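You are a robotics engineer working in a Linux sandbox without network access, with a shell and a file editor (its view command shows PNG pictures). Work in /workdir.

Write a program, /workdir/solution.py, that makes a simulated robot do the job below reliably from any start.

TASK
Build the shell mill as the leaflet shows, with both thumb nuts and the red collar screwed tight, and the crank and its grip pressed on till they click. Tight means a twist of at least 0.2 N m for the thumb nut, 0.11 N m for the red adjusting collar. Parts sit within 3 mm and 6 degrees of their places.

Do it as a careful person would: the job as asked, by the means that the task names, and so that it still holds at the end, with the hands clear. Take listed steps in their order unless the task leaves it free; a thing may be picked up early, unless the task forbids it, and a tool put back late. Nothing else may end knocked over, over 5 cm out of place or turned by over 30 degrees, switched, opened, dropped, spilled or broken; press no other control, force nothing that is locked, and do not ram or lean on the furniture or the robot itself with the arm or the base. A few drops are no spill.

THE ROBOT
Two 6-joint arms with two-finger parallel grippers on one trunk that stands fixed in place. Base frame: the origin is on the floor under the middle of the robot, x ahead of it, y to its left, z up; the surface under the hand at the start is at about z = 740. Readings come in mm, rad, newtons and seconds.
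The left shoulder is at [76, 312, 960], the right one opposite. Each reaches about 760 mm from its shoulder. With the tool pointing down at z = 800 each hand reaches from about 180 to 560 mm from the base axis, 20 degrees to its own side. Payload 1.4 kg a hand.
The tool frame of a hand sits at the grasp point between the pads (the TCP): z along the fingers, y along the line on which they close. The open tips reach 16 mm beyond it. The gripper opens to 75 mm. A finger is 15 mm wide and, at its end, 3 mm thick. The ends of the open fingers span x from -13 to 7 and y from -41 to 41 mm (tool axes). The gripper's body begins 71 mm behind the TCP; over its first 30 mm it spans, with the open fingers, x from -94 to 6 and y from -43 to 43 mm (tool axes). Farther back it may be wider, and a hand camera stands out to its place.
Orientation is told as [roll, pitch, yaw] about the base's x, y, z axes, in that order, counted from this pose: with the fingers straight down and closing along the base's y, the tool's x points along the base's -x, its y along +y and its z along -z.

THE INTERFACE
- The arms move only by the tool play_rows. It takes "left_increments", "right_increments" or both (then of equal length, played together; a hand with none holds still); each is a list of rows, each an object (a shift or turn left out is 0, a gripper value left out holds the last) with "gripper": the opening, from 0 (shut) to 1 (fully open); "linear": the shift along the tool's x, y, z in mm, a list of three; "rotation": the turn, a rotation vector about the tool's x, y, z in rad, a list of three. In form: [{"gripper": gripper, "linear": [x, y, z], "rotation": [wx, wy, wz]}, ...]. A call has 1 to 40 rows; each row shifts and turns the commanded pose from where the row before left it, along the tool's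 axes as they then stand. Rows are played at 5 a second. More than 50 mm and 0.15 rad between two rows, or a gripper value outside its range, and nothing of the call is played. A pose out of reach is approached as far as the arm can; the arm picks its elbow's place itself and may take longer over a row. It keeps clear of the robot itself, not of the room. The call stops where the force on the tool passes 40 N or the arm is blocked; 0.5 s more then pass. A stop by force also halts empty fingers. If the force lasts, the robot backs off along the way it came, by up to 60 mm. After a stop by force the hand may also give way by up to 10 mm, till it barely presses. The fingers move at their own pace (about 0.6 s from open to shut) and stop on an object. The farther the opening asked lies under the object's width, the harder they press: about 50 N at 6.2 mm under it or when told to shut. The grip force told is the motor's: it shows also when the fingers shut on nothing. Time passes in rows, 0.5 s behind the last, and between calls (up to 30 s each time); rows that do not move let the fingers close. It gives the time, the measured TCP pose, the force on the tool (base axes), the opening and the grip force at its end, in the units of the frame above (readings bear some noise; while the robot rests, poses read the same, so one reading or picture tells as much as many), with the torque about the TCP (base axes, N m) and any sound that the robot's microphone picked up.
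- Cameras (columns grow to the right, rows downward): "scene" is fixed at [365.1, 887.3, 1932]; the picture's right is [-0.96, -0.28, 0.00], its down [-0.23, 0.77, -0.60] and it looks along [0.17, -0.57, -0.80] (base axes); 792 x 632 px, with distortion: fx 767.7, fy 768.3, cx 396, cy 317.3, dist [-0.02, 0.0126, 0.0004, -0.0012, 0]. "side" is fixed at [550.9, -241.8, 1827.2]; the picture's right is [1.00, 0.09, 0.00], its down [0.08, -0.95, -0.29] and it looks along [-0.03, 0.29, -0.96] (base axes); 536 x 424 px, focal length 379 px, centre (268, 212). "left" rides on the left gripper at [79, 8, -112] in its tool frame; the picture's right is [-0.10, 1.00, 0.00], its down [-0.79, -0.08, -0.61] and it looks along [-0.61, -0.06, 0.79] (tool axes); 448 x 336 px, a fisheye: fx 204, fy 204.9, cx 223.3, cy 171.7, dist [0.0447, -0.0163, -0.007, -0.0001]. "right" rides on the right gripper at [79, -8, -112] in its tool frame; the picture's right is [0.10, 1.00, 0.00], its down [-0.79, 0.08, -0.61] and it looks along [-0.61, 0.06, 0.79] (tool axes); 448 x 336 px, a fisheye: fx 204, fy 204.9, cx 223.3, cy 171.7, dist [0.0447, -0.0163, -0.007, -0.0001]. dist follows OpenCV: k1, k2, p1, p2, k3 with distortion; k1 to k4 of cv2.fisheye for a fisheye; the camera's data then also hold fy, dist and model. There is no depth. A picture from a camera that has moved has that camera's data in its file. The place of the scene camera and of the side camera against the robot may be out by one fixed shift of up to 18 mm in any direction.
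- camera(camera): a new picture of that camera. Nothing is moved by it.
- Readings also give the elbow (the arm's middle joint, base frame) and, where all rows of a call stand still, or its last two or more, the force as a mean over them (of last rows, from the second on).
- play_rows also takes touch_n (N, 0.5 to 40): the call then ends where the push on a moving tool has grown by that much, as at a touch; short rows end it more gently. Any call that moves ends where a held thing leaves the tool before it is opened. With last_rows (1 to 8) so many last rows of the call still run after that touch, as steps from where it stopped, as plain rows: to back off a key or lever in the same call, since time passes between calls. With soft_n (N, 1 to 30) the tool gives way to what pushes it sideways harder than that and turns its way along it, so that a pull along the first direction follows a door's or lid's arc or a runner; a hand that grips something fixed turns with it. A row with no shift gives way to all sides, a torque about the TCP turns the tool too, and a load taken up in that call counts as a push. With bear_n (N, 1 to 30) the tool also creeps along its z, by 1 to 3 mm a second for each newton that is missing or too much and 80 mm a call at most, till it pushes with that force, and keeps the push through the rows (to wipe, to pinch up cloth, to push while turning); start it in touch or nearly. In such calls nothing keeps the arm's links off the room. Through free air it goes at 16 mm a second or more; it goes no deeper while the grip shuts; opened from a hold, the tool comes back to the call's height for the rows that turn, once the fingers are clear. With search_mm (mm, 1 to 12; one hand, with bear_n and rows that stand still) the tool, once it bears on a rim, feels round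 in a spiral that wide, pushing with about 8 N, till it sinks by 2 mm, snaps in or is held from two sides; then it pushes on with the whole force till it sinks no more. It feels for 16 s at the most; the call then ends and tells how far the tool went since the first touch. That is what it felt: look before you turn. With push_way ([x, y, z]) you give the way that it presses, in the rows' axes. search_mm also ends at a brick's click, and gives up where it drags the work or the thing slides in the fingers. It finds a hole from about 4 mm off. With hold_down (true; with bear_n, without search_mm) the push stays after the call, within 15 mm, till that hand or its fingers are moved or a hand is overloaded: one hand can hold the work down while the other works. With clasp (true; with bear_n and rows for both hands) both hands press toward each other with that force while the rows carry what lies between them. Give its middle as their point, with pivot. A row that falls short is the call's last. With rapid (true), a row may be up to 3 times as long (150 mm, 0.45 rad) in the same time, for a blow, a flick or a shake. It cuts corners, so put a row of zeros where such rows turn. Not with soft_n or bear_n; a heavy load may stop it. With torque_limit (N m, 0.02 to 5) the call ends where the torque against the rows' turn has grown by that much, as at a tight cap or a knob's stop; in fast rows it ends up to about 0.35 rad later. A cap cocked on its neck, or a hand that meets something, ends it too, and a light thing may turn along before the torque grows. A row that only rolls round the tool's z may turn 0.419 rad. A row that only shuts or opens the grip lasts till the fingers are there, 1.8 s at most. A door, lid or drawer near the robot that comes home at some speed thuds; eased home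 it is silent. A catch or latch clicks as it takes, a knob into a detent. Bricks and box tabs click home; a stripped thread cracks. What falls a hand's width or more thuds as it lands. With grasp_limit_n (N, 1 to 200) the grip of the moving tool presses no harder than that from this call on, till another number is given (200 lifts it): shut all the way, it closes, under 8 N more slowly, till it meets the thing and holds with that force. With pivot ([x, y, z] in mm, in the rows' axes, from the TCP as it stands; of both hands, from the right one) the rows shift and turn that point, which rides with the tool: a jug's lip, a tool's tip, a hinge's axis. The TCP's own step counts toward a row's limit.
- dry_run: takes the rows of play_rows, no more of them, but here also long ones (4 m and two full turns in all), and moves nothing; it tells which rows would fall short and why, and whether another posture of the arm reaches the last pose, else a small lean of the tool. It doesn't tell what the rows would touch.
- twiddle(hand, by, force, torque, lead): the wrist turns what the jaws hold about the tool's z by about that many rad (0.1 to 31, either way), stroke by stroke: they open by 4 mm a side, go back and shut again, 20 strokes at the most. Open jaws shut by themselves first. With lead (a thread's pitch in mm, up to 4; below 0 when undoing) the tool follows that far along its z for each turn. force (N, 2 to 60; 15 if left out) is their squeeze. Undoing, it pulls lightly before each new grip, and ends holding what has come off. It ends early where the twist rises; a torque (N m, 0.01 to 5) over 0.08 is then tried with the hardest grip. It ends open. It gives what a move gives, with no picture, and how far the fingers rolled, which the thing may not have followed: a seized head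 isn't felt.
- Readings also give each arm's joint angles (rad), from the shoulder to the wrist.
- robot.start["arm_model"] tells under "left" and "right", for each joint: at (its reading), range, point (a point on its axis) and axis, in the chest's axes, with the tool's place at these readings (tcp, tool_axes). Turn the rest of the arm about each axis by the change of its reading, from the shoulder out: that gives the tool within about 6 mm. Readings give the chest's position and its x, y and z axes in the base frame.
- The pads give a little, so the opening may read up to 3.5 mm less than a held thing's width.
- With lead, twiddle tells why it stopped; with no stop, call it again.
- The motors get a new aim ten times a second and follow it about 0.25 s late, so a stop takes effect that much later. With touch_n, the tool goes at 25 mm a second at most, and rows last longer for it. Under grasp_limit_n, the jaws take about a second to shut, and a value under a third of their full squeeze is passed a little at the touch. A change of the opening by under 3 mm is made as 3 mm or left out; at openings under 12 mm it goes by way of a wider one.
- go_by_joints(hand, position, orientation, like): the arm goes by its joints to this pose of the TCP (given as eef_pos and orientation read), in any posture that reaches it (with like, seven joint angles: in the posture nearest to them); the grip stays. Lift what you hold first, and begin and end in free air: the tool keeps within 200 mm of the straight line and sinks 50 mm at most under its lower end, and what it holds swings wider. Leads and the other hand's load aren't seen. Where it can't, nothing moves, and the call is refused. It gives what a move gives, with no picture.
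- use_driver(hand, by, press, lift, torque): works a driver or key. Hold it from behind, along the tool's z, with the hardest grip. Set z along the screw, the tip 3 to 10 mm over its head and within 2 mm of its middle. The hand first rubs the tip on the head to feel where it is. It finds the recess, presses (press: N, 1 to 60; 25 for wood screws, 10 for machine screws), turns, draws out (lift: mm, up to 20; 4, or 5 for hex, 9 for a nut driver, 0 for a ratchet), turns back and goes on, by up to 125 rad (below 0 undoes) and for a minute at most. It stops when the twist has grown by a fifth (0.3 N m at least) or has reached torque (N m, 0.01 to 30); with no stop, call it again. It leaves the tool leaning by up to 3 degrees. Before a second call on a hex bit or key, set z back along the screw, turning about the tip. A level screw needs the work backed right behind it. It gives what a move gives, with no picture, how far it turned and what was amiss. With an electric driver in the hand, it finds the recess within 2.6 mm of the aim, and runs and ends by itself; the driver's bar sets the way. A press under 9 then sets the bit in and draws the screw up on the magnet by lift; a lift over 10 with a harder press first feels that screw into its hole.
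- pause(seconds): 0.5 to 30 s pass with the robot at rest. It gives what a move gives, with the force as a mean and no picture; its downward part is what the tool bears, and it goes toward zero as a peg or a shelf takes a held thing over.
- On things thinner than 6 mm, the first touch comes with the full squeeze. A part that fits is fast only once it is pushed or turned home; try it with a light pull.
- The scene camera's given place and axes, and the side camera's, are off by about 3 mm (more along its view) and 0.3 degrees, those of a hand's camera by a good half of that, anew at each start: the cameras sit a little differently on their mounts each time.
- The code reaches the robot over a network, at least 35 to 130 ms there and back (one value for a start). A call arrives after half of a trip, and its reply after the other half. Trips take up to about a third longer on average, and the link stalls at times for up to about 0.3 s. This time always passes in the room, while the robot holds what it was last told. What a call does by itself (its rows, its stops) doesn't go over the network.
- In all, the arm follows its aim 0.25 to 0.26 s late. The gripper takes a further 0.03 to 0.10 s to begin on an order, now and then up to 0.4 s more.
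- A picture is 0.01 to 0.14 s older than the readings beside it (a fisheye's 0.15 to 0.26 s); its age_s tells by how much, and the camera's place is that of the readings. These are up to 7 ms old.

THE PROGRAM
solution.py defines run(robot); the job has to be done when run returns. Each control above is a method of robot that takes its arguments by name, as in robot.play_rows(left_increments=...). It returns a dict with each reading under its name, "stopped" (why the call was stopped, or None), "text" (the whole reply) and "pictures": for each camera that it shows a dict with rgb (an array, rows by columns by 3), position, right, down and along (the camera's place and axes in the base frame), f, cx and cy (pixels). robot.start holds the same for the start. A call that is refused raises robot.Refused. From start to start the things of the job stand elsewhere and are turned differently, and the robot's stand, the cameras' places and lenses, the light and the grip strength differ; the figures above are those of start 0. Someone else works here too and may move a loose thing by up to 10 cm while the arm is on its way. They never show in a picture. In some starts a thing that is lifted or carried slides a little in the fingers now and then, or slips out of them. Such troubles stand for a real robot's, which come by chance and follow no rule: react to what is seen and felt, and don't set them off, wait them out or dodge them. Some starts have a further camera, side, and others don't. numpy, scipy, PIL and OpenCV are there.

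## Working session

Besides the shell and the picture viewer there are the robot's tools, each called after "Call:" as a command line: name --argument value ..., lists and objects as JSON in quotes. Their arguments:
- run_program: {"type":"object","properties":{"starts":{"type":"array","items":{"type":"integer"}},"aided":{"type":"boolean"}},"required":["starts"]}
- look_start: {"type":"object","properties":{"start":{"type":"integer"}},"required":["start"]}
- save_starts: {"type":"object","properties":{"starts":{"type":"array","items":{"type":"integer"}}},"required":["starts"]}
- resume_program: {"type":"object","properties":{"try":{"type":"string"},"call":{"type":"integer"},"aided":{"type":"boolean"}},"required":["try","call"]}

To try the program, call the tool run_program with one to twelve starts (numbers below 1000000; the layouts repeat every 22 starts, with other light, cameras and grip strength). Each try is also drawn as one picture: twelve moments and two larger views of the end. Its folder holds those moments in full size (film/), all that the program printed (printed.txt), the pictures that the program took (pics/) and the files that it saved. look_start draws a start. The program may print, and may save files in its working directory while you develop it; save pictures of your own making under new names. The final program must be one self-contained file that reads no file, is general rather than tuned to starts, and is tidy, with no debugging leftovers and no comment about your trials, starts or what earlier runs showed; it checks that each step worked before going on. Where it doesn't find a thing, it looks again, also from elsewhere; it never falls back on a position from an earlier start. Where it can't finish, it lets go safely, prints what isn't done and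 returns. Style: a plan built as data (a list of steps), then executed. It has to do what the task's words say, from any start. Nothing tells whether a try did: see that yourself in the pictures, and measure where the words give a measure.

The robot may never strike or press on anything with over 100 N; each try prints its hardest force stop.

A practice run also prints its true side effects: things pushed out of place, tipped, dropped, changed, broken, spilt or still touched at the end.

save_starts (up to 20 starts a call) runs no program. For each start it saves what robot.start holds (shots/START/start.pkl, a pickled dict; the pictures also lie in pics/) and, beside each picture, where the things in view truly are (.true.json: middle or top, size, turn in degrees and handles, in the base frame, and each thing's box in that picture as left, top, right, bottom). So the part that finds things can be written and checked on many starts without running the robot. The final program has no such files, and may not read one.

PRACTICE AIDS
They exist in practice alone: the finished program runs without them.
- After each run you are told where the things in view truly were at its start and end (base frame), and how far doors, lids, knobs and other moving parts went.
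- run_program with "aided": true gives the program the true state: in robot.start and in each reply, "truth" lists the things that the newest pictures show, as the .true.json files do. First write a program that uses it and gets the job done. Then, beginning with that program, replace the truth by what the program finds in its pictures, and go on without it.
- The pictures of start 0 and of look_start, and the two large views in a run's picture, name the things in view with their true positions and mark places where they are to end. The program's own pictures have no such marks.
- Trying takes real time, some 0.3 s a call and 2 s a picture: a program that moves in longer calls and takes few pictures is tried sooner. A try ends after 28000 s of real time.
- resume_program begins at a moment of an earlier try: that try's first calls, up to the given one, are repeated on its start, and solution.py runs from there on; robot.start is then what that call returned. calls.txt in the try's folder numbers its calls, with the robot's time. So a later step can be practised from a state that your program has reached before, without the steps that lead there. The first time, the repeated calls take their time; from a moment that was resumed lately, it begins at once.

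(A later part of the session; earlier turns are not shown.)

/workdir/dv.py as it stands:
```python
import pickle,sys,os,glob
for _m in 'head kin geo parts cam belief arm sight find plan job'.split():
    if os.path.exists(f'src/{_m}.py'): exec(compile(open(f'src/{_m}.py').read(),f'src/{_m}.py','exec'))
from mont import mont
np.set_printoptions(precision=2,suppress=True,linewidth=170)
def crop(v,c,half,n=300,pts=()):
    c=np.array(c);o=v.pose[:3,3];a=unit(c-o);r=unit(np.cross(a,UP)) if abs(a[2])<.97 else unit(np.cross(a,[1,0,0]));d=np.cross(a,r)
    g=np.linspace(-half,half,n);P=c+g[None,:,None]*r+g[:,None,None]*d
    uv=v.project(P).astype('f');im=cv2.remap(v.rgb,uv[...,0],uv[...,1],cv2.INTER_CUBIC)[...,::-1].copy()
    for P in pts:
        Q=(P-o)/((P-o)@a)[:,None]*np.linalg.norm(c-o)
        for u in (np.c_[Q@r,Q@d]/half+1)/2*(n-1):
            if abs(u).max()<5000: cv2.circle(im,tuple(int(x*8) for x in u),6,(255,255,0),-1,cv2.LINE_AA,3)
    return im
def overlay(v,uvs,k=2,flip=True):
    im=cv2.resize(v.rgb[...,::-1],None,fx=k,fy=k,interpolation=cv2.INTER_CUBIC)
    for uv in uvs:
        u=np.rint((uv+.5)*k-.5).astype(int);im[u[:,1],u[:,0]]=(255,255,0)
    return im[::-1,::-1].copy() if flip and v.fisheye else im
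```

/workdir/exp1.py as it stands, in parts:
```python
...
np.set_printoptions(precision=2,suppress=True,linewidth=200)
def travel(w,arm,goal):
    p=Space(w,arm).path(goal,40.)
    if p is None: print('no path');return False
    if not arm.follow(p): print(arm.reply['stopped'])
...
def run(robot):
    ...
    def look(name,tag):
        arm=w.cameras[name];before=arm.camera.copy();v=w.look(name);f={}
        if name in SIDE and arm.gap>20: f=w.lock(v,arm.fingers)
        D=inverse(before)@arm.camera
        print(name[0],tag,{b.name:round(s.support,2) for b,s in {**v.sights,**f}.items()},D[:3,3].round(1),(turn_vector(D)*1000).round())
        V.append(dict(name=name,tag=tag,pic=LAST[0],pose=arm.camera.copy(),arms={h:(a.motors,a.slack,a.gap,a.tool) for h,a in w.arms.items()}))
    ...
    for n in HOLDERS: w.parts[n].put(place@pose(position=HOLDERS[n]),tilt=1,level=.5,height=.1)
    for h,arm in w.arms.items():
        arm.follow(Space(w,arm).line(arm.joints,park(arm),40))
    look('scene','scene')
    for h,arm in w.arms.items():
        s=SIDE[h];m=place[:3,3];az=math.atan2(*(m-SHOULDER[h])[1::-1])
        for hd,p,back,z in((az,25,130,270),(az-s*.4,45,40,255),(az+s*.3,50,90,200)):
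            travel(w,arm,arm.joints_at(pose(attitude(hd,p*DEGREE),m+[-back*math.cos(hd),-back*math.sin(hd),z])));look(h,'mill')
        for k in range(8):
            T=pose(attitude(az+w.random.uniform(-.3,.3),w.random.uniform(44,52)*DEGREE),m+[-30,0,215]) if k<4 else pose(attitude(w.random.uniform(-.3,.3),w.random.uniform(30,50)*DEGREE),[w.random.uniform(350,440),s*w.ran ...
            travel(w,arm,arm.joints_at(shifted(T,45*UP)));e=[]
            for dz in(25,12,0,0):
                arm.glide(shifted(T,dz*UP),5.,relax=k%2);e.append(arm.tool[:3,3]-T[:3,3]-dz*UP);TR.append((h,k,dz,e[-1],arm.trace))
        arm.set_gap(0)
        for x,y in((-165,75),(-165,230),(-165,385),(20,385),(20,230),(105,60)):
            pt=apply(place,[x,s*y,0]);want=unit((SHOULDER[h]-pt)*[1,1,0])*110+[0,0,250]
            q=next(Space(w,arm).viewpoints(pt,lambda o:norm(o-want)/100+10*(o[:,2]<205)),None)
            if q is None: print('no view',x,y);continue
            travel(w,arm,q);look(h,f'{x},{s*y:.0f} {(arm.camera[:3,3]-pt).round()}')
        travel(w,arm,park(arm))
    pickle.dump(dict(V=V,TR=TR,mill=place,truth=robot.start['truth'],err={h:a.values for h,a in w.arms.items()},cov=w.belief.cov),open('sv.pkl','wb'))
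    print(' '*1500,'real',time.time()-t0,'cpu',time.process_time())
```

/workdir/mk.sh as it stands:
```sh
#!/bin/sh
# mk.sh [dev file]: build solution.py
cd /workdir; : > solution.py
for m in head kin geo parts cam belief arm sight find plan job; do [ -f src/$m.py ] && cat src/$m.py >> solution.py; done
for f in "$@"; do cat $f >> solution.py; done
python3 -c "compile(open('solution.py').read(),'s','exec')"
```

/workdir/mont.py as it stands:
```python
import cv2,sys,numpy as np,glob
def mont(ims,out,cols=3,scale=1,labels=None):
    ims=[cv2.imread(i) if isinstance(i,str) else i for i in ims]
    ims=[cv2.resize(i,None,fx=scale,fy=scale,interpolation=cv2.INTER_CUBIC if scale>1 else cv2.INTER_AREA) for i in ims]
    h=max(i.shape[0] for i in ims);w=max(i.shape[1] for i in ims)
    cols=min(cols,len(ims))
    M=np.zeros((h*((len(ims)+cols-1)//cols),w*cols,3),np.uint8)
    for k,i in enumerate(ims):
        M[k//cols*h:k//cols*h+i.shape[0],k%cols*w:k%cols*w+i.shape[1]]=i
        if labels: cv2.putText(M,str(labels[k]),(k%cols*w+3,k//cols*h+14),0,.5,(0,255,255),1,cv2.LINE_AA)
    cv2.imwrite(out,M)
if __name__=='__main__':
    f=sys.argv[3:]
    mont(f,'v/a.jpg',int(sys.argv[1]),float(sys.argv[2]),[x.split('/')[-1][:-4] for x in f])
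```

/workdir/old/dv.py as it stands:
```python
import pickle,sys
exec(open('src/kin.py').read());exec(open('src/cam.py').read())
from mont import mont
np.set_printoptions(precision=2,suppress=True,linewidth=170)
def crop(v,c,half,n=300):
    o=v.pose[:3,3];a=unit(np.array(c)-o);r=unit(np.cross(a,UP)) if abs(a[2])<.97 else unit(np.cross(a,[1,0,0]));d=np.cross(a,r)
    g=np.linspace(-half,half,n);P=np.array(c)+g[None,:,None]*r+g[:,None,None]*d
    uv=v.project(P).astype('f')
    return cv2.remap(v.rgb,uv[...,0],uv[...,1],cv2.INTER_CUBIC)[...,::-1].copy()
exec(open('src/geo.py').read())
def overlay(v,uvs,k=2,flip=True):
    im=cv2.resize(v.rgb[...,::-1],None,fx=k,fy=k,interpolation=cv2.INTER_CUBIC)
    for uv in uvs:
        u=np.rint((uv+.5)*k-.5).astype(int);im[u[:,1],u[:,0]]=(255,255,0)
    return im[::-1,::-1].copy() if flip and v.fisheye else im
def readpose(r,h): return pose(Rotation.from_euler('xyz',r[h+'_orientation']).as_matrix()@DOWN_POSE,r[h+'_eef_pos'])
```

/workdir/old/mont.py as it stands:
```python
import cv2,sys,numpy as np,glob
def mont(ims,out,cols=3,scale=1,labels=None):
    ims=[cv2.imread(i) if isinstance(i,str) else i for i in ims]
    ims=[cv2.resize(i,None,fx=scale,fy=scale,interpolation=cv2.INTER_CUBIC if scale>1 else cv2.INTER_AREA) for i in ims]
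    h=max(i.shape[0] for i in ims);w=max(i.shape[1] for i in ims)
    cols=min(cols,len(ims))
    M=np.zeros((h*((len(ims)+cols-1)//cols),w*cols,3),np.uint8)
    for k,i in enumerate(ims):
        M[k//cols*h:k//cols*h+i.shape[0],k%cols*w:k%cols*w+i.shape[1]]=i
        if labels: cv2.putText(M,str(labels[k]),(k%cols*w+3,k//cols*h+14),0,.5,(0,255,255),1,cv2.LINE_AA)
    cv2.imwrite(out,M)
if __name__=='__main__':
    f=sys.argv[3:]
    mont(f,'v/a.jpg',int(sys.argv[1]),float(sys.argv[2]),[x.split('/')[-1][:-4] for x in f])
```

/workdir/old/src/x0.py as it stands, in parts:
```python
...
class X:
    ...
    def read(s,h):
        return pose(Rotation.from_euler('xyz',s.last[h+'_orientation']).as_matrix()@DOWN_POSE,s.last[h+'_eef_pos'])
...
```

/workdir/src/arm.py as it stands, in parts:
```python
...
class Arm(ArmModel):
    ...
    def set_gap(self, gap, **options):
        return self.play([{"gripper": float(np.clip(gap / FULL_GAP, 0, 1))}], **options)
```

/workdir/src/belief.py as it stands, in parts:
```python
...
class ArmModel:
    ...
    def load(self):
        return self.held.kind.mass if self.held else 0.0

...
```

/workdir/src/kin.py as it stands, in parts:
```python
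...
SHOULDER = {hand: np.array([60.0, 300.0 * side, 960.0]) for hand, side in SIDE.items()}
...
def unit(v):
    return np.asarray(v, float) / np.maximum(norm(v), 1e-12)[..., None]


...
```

Call:
run_program --starts '[0]' --aided true

```text
start 0: the program ran to its end; ended at 160 s after 123 calls; force stops 0; side effects: none; picture: runs/012_start0/film.png
truly, at the start (base frame, mm): meal drawer middle [550.0, -130.0, 771.0], turned -90.0 degrees; brass foot bush middle [332.0, -1.0, 759.0], turned -8.0 degrees; mill spindle middle [580.0, 195.0, 822.0], turned -90.0 degrees; orange sweeper middle [342.0, -148.0, 755.0], turned 129.0 degrees; cone burr middle [452.0, 273.0, 761.0], turned 81.0 degrees; feed worm middle [347.0, -246.0, 761.0], turned 78.0 degrees; burr housing middle [590.0, 310.0, 765.0], turned -90.0 degrees; ring burr middle [415.0, -260.0, 762.0], turned -90.0 degrees; green hopper middle [549.0, -320.0, 769.0], turned -5.0 degrees; finger guard middle [465.0, 354.0, 756.0], turned 121.0 degrees; mill bridge middle [619.0, 468.0, 759.0], turned -82.0 degrees; white top bush middle [543.0, 197.0, 760.0], turned 46.0 degrees; burr brush middle [540.0, 420.0, 794.0], turned -90.0 degrees; thumb nut middle [386.0, 66.0, 756.0], turned 133.0 degrees; thumb nut middle [351.0, 212.0, 756.0], turned 139.0 degrees; red adjusting collar middle [363.0, 410.0, 760.0], turned -59.0 degrees
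truly, at the end (base frame, mm): meal drawer middle [550.0, -130.0, 771.0], turned -90.0 degrees; brass foot bush middle [332.0, -1.0, 759.0], turned -8.0 degrees; mill spindle middle [580.0, 195.0, 822.0], turned -90.0 degrees; orange sweeper middle [342.0, -148.0, 755.0], turned 129.0 degrees; cone burr middle [452.0, 273.0, 761.0], turned 81.0 degrees; feed worm middle [347.0, -246.0, 761.0], turned 78.0 degrees; burr housing middle [590.0, 310.0, 765.0], turned -90.0 degrees; ring burr middle [415.0, -260.0, 762.0], turned -90.0 degrees; green hopper middle [549.0, -320.0, 769.0], turned -5.0 degrees; finger guard middle [465.0, 354.0, 756.0], turned 121.0 degrees; mill bridge middle [619.0, 468.0, 759.0], turned -82.0 degrees; white top bush middle [543.0, 197.0, 760.0], turned 46.0 degrees; burr brush middle [540.0, 420.0, 794.0], turned -90.0 degrees; thumb nut middle [386.0, 66.0, 756.0], turned 133.0 degrees; thumb nut middle [351.0, 212.0, 756.0], turned 139.0 degrees; red adjusting collar middle [363.0, 410.0, 760.0], turned -59.0 degrees
1. -4.]
r mill {'board': np.float64(0.5), 'base': np.float64(0.68), 'spindle': np.float64(0.6), 'brush': np.float64(0.81), 'finger': np.float64(0.44)} [-1.7 -1.   1.5] [ 0. -0. -7.]
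r -165,-75 [-93. -76. 256.] {'board': np.float64(0.78), 'base': np.float64(0.56)} [ 0.1  0.2 -0. ] [ 2. -8. -2.]
r -165,-230 [-113.  -39.  258.] {'board': np.float64(0.67), 'base': np.float64(0.71), 'spindle': np.float64(0.66), 'brush': np.float64(0.72)} [-1.  -0.  -0.2] [ 6. -2.  3.]
r -165,-385 [-118.   12.  259.] {'board': np.float64(0.53), 'base': np.float64(0.65)} [-0.2 -0.7 -0.2] [-1.  0.  2.]
r 20,-385 [-119.    9.  254.] {'board': np.float64(0.69), 'base': np.float64(0.75)} [-0.3 -0.3 -0.5] [-1. -2.  1.]
r 20,-230 [-117.  -26.  256.] {'board': np.float64(0.66)} [-0.  -0.4 -0.4] [ 1. -4. -0.]
r 105,-60 [-235. -112.  224.] {'board': np.float64(0.6), 'base': np.float64(0.72), 'spindle': np.float64(0.57), 'brush': np.float64(0.68)} [-0.2 -0.7  0.1] [ 1. -3. -2.]
                                                                                                                                                                                                                                                                                                                                                                                                                                                                                                                                                                                                                                                                                                                                                                                                                                                                                                                                                                                                                                                                                                                                                                                                                                                                                                                                                                                                                                                                                                                                                             real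 132.81940007209778 cpu 3.910780697
```

```bash
cd /workdir && cat $(ls -d runs/* | tail -1)/printed.txt | sed 's/np.float..//g' | tr -s ' '
```

```text
s scene {'board': (0.75), 'base': (0.69), 'spindle': (0.68), 'brush': (0.69)} [2.9 4.2 9.7] [ 3. -2. 3.]
l mill {'board': (0.62), 'base': (0.67), 'spindle': (0.67), 'finger': (0.4)} [-11.5 -1.2 5.5] [-109. 31. 9.]
l mill {'board': (0.64), 'base': (0.69), 'finger': (0.44)} [-0.4 -0.1 -0.5] [ 5. 4. -3.]
l mill {'board': (0.43), 'base': (0.64), 'spindle': (0.6), 'finger': (0.49)} [ 1.4 -0.9 -0.4] [ 3. -2. 1.]
l -165,75 [-107. 50. 257.] {'board': (0.57), 'base': (0.62), 'spindle': (0.7), 'brush': (0.8)} [ 1.2 -1.1 -0.2] [1. 4. 1.]
l -165,230 [-118. 1. 256.] {'board': (0.54), 'base': (0.64), 'brush': (0.76)} [1.9 0.7 1. ] [-2. 4. 2.]
l -165,385 [-108. -49. 258.] {'board': (0.56), 'base': (0.76), 'spindle': (0.6), 'brush': (0.7)} [-0.9 -0.4 0.2] [ 5. -4. -4.]
l 20,385 [-164. -45. 227.] {'board': (0.4), 'base': (0.74), 'spindle': (0.64), 'brush': (0.74)} [-1.3 -0.6 0.4] [ 3. -3. -2.]
l 20,230 [-171. 1. 227.] {'board': (0.43), 'base': (0.68), 'spindle': (0.69), 'brush': (0.68)} [-0.5 -0.6 0.5] [ 1. -3. -0.]
l 105,60 [-248. 73. 223.] {'board': (0.54), 'base': (0.66), 'spindle': (0.77)} [-0.3 -0.2 0.2] [ 0. -2. -0.]
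r mill {'board': (0.77), 'base': (0.63), 'spindle': (0.53), 'brush': (0.7), 'finger': (0.44)} [-11.7 4.2 8.4] [42. 9. 11.]
r mill {'board': (0.76), 'base': (0.62), 'spindle': (0.42), 'brush': (0.65), 'finger': (0.34)} [-1.2 -1.3 0.1] [ 1. 1. -4.]
r mill {'board': (0.5), 'base': (0.68), 'spindle': (0.6), 'brush': (0.81), 'finger': (0.44)} [-1.7 -1. 1.5] [ 0. -0. -7.]
r -165,-75 [-93. -76. 256.] {'board': (0.78), 'base': (0.56)} [ 0.1 0.2 -0. ] [ 2. -8. -2.]
r -165,-230 [-113. -39. 258.] {'board': (0.67), 'base': (0.71), 'spindle': (0.66), 'brush': (0.72)} [-1. -0. -0.2] [ 6. -2. 3.]
r -165,-385 [-118. 12. 259.] {'board': (0.53), 'base': (0.65)} [-0.2 -0.7 -0.2] [-1. 0. 2.]
r 20,-385 [-119. 9. 254.] {'board': (0.69), 'base': (0.75)} [-0.3 -0.3 -0.5] [-1. -2. 1.]
r 20,-230 [-117. -26. 256.] {'board': (0.66)} [-0. -0.4 -0.4] [ 1. -4. -0.]
r 105,-60 [-235. -112. 224.] {'board': (0.6), 'base': (0.72), 'spindle': (0.57), 'brush': (0.68)} [-0.2 -0.7 0.1] [ 1. -3. -2.]
 real 132.81940007209778 cpu 3.910780697
```

```bash
cd /workdir && rm -f v/a.jpg; cat > t2.py <<'EOF'
from dv import *
D=pickle.load(open('runs/012_start0/sv.pkl','rb'))
TR=D['TR']
for i in range(0,len(TR),4): print(TR[i][0][0],TR[i][1],*[t[3].round(1) for t in TR[i:i+4]],np.rint(TR[i+2][4][0]*1000).astype(int),TR[i+2][4][1].round(1))
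mont([v['pic']['rgb'][::-1,::-1,::-1] for v in D['V'] if ',' in v['tag']],'v/a.jpg',4,1)
EOF
python3 t2.py
```

```text
l 0 [-0.4  0.4 -0.5] [ 0.1 -0.6 -0.5] [-1.   0.4 -0.6] [-0.9  0.4 -1.7] [ 0  3 -6  2  0  0] [-0.2  1.   1.  -1.   0.8 -0.6]
l 1 [-0.4  0.2  1. ] [0.4 0.2 0.8] [-0.7  0.5 -2.9] [ 1.2 -0.4  1.5] [ 2 -2 -5  2  2  2] [ 0.4  1.   1.  -1.  -0.7  0.2]
l 2 [-0.9 -0.8  0.3] [ 0.1 -0.4  0.7] [0.4 0.3 0.4] [ 0.7 -0.5 -0.1] [  0  -7  16 -16   0   2] [ 0.7  1.   1.  -1.   1.   1. ]
l 3 [-0.3 -0.   0.3] [ 0.1  0.  -0.6] [0.4 0.3 0.2] [0.2 0.1 0.1] [1 0 0 1 1 0] [ 1.   1.   1.  -1.   1.   0.4]
l 4 [-0.6  0.1  0.1] [ 0.1  0.2 -0.4] [ 0.7 -0.4 -1.3] [-1.   0.9 -2.8] [ 0 -6  4  0  1  0] [ 0.   1.   1.  -1.  -1.   0.2]
l 5 [-0.8  0.1  1.1] [ 0.1 -0.2 -0. ] [ 0.6 -0.1 -0.1] [-0.4  1.2 -1.1] [ 0 -2  2  1  1  4] [-0.2  1.   1.  -1.  -0.1 -0.2]
l 6 [-0.2  0.1 -0.4] [ 0.3 -0.1 -0. ] [ 0.3 -0.5  1.2] [-0.7  0.  -0.4] [-1  2  6 -9  1  2] [ 0.6  1.   1.  -1.   0.9  1. ]
l 7 [ 0.2  0.2 -0.4] [-0.4  0.4 -0.2] [-0.1  0.1  0.2] [ 0.2  0.6 -0. ] [ 1  2 -4  4  1  1] [ 0.2  1.   1.  -1.  -0.3  0.1]
r 0 [ 0.2 -0.3  0.4] [ 1.5 -0.   0.5] [0.1 0.6 1.4] [ 0.4 -0.3  1.5] [ 1  2  0  2  4 -1] [ 0.6  1.   1.  -1.  -1.   0.9]
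r 1 [-0.1 -2.1 -4.3] [ 0.1 -0.1  2.5] [ 0.3 -0.3  1. ] [-0.7 -1.2 -0.6] [ 1  3 -2  3  2  0] [ 1.  1.  1. -1.  1.  1.]
r 2 [ 0.1 -0.8  0.3] [-0.4  0.3  1. ] [-0.1 -0.9  0.5] [-0.5  0.2 -1.2] [ 0  1  1 -4 -3  0] [ 0.5 -1.   1.  -1.   1.   0.1]
r 3 [-0.6 -1.  -3.8] [-0.2  0.  -0.5] [ 0.5  0.6 -0.9] [ 0.3  0.1 -1.4] [ 1 -3  2  2  2 -2] [ 0.3 -1.   1.  -1.   0.4 -0.4]
r 4 [-0.6 -1.1 -0.2] [-1.1 -0.5 -0.4] [-0.3 -0.  -0. ] [-1.1 -0.5 -0.3] [ 2  2 -2  2  1  2] [-0.   1.   1.  -1.   0.4  0.5]
r 5 [-0.5 -0.1  0.7] [ 1.1 -0.3  0.4] [0.6 0.2 0.2] [-0.3 -0.4 -1.1] [ 1 -2  4 -3  2  3] [-0.3  1.   1.  -1.  -0.3  0.4]
r 6 [-0.8  0.5  0. ] [-0.   1.3 -0.5] [-1.   0.6 -1.7] [-1.  -0.8 -0.8] [-1 -3 -5  4  2  0] [-0.4  1.   1.  -1.   1.   1. ]
r 7 [0.3 0.9 1. ] [-0.2  0.6  0.3] [-0.4  0.1  0.1] [0.1 0.  0.2] [-1  3 -3  1 -2 -2] [-1.   1.   1.  -1.  -0.3 -1. ]
```

View /workdir/v/a.jpg

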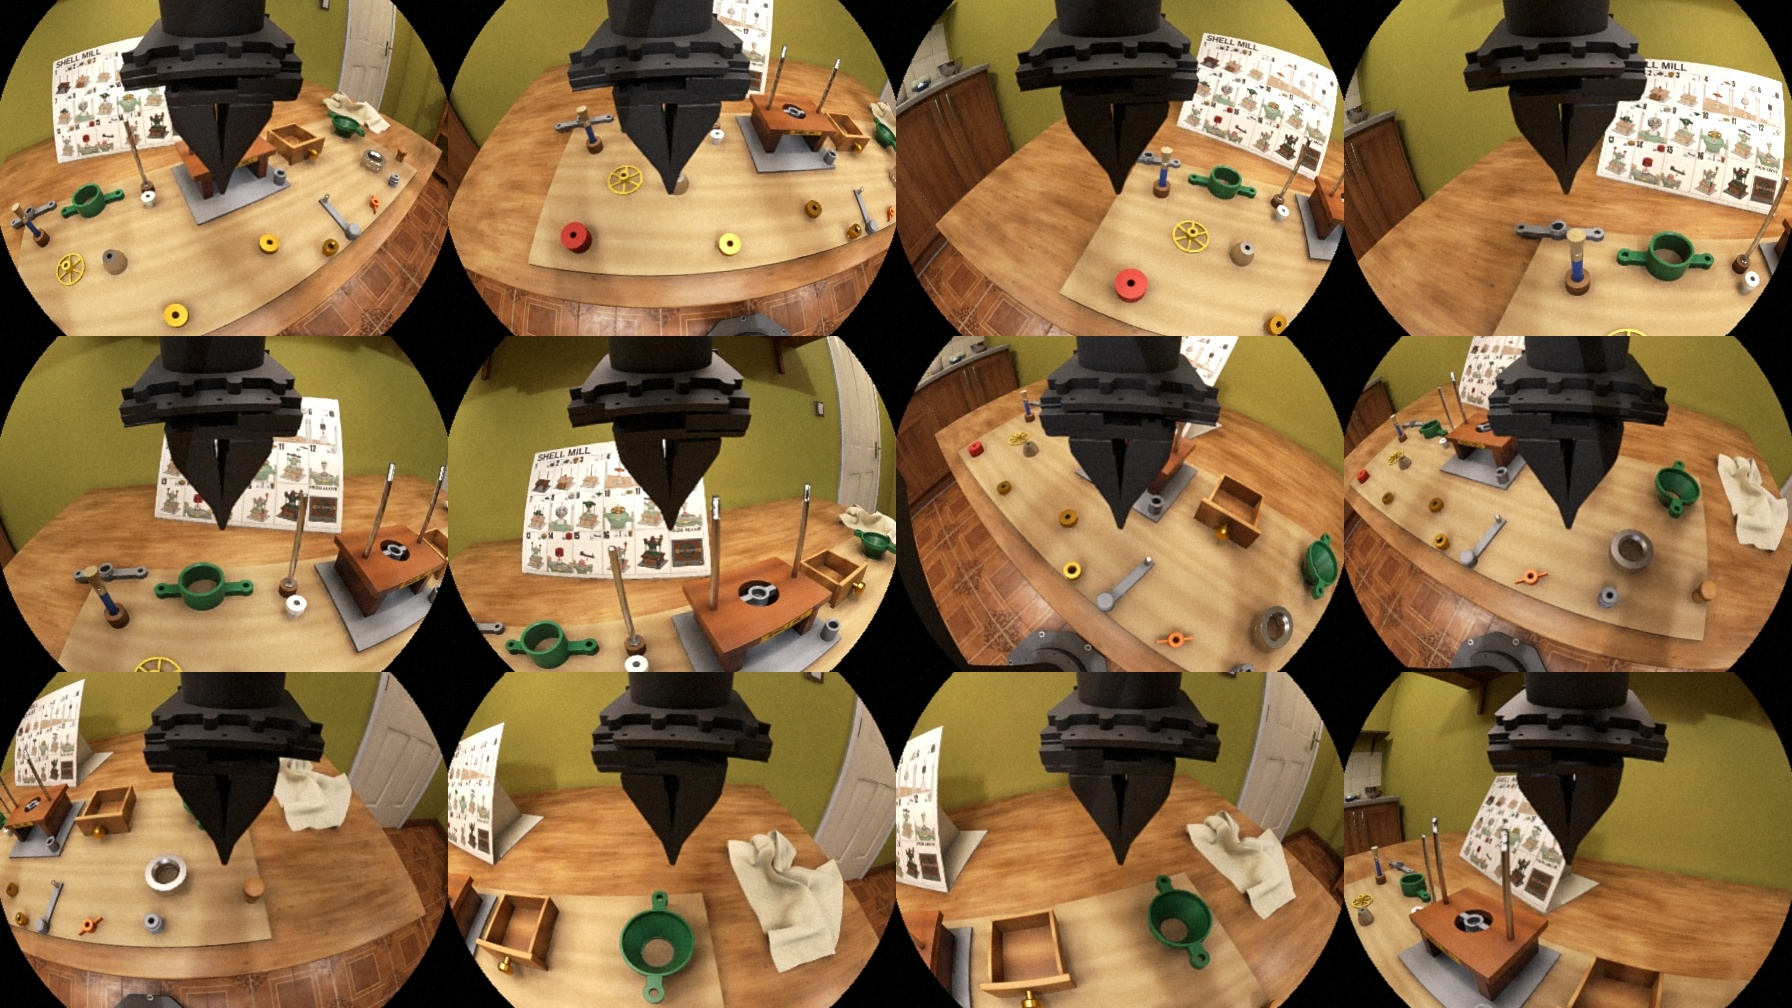

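```bash
cd /workdir && python3 - <<'EOF'
s=open('exp1.py').read()
a=s.index("        for k in range(8):");b=s.index("        arm.set_gap(0)")
s=s[:a]+s[b:]
s=s.replace("want=unit((SHOULDER[h]-pt)*[1,1,0])*110+[0,0,250]","want=unit((SHOULDER[h]-pt)*[1,1,0])*110+[0,0,250] if x<100 else np.array([-30,s*200,230])").replace("(105,60)","(105,20)")
s=s.replace("def travel","LOG=open('log.txt','w')\nimport builtins\ndef print(*a): builtins.print(*a,file=LOG,flush=True)\ndef travel").replace("' '*1500,","").replace("round(s.support,2)","round(float(s.support),2)")
open('exp1.py','w').write(s)
EOF
./mk.sh exp1.py
```

```text
(no output)
```

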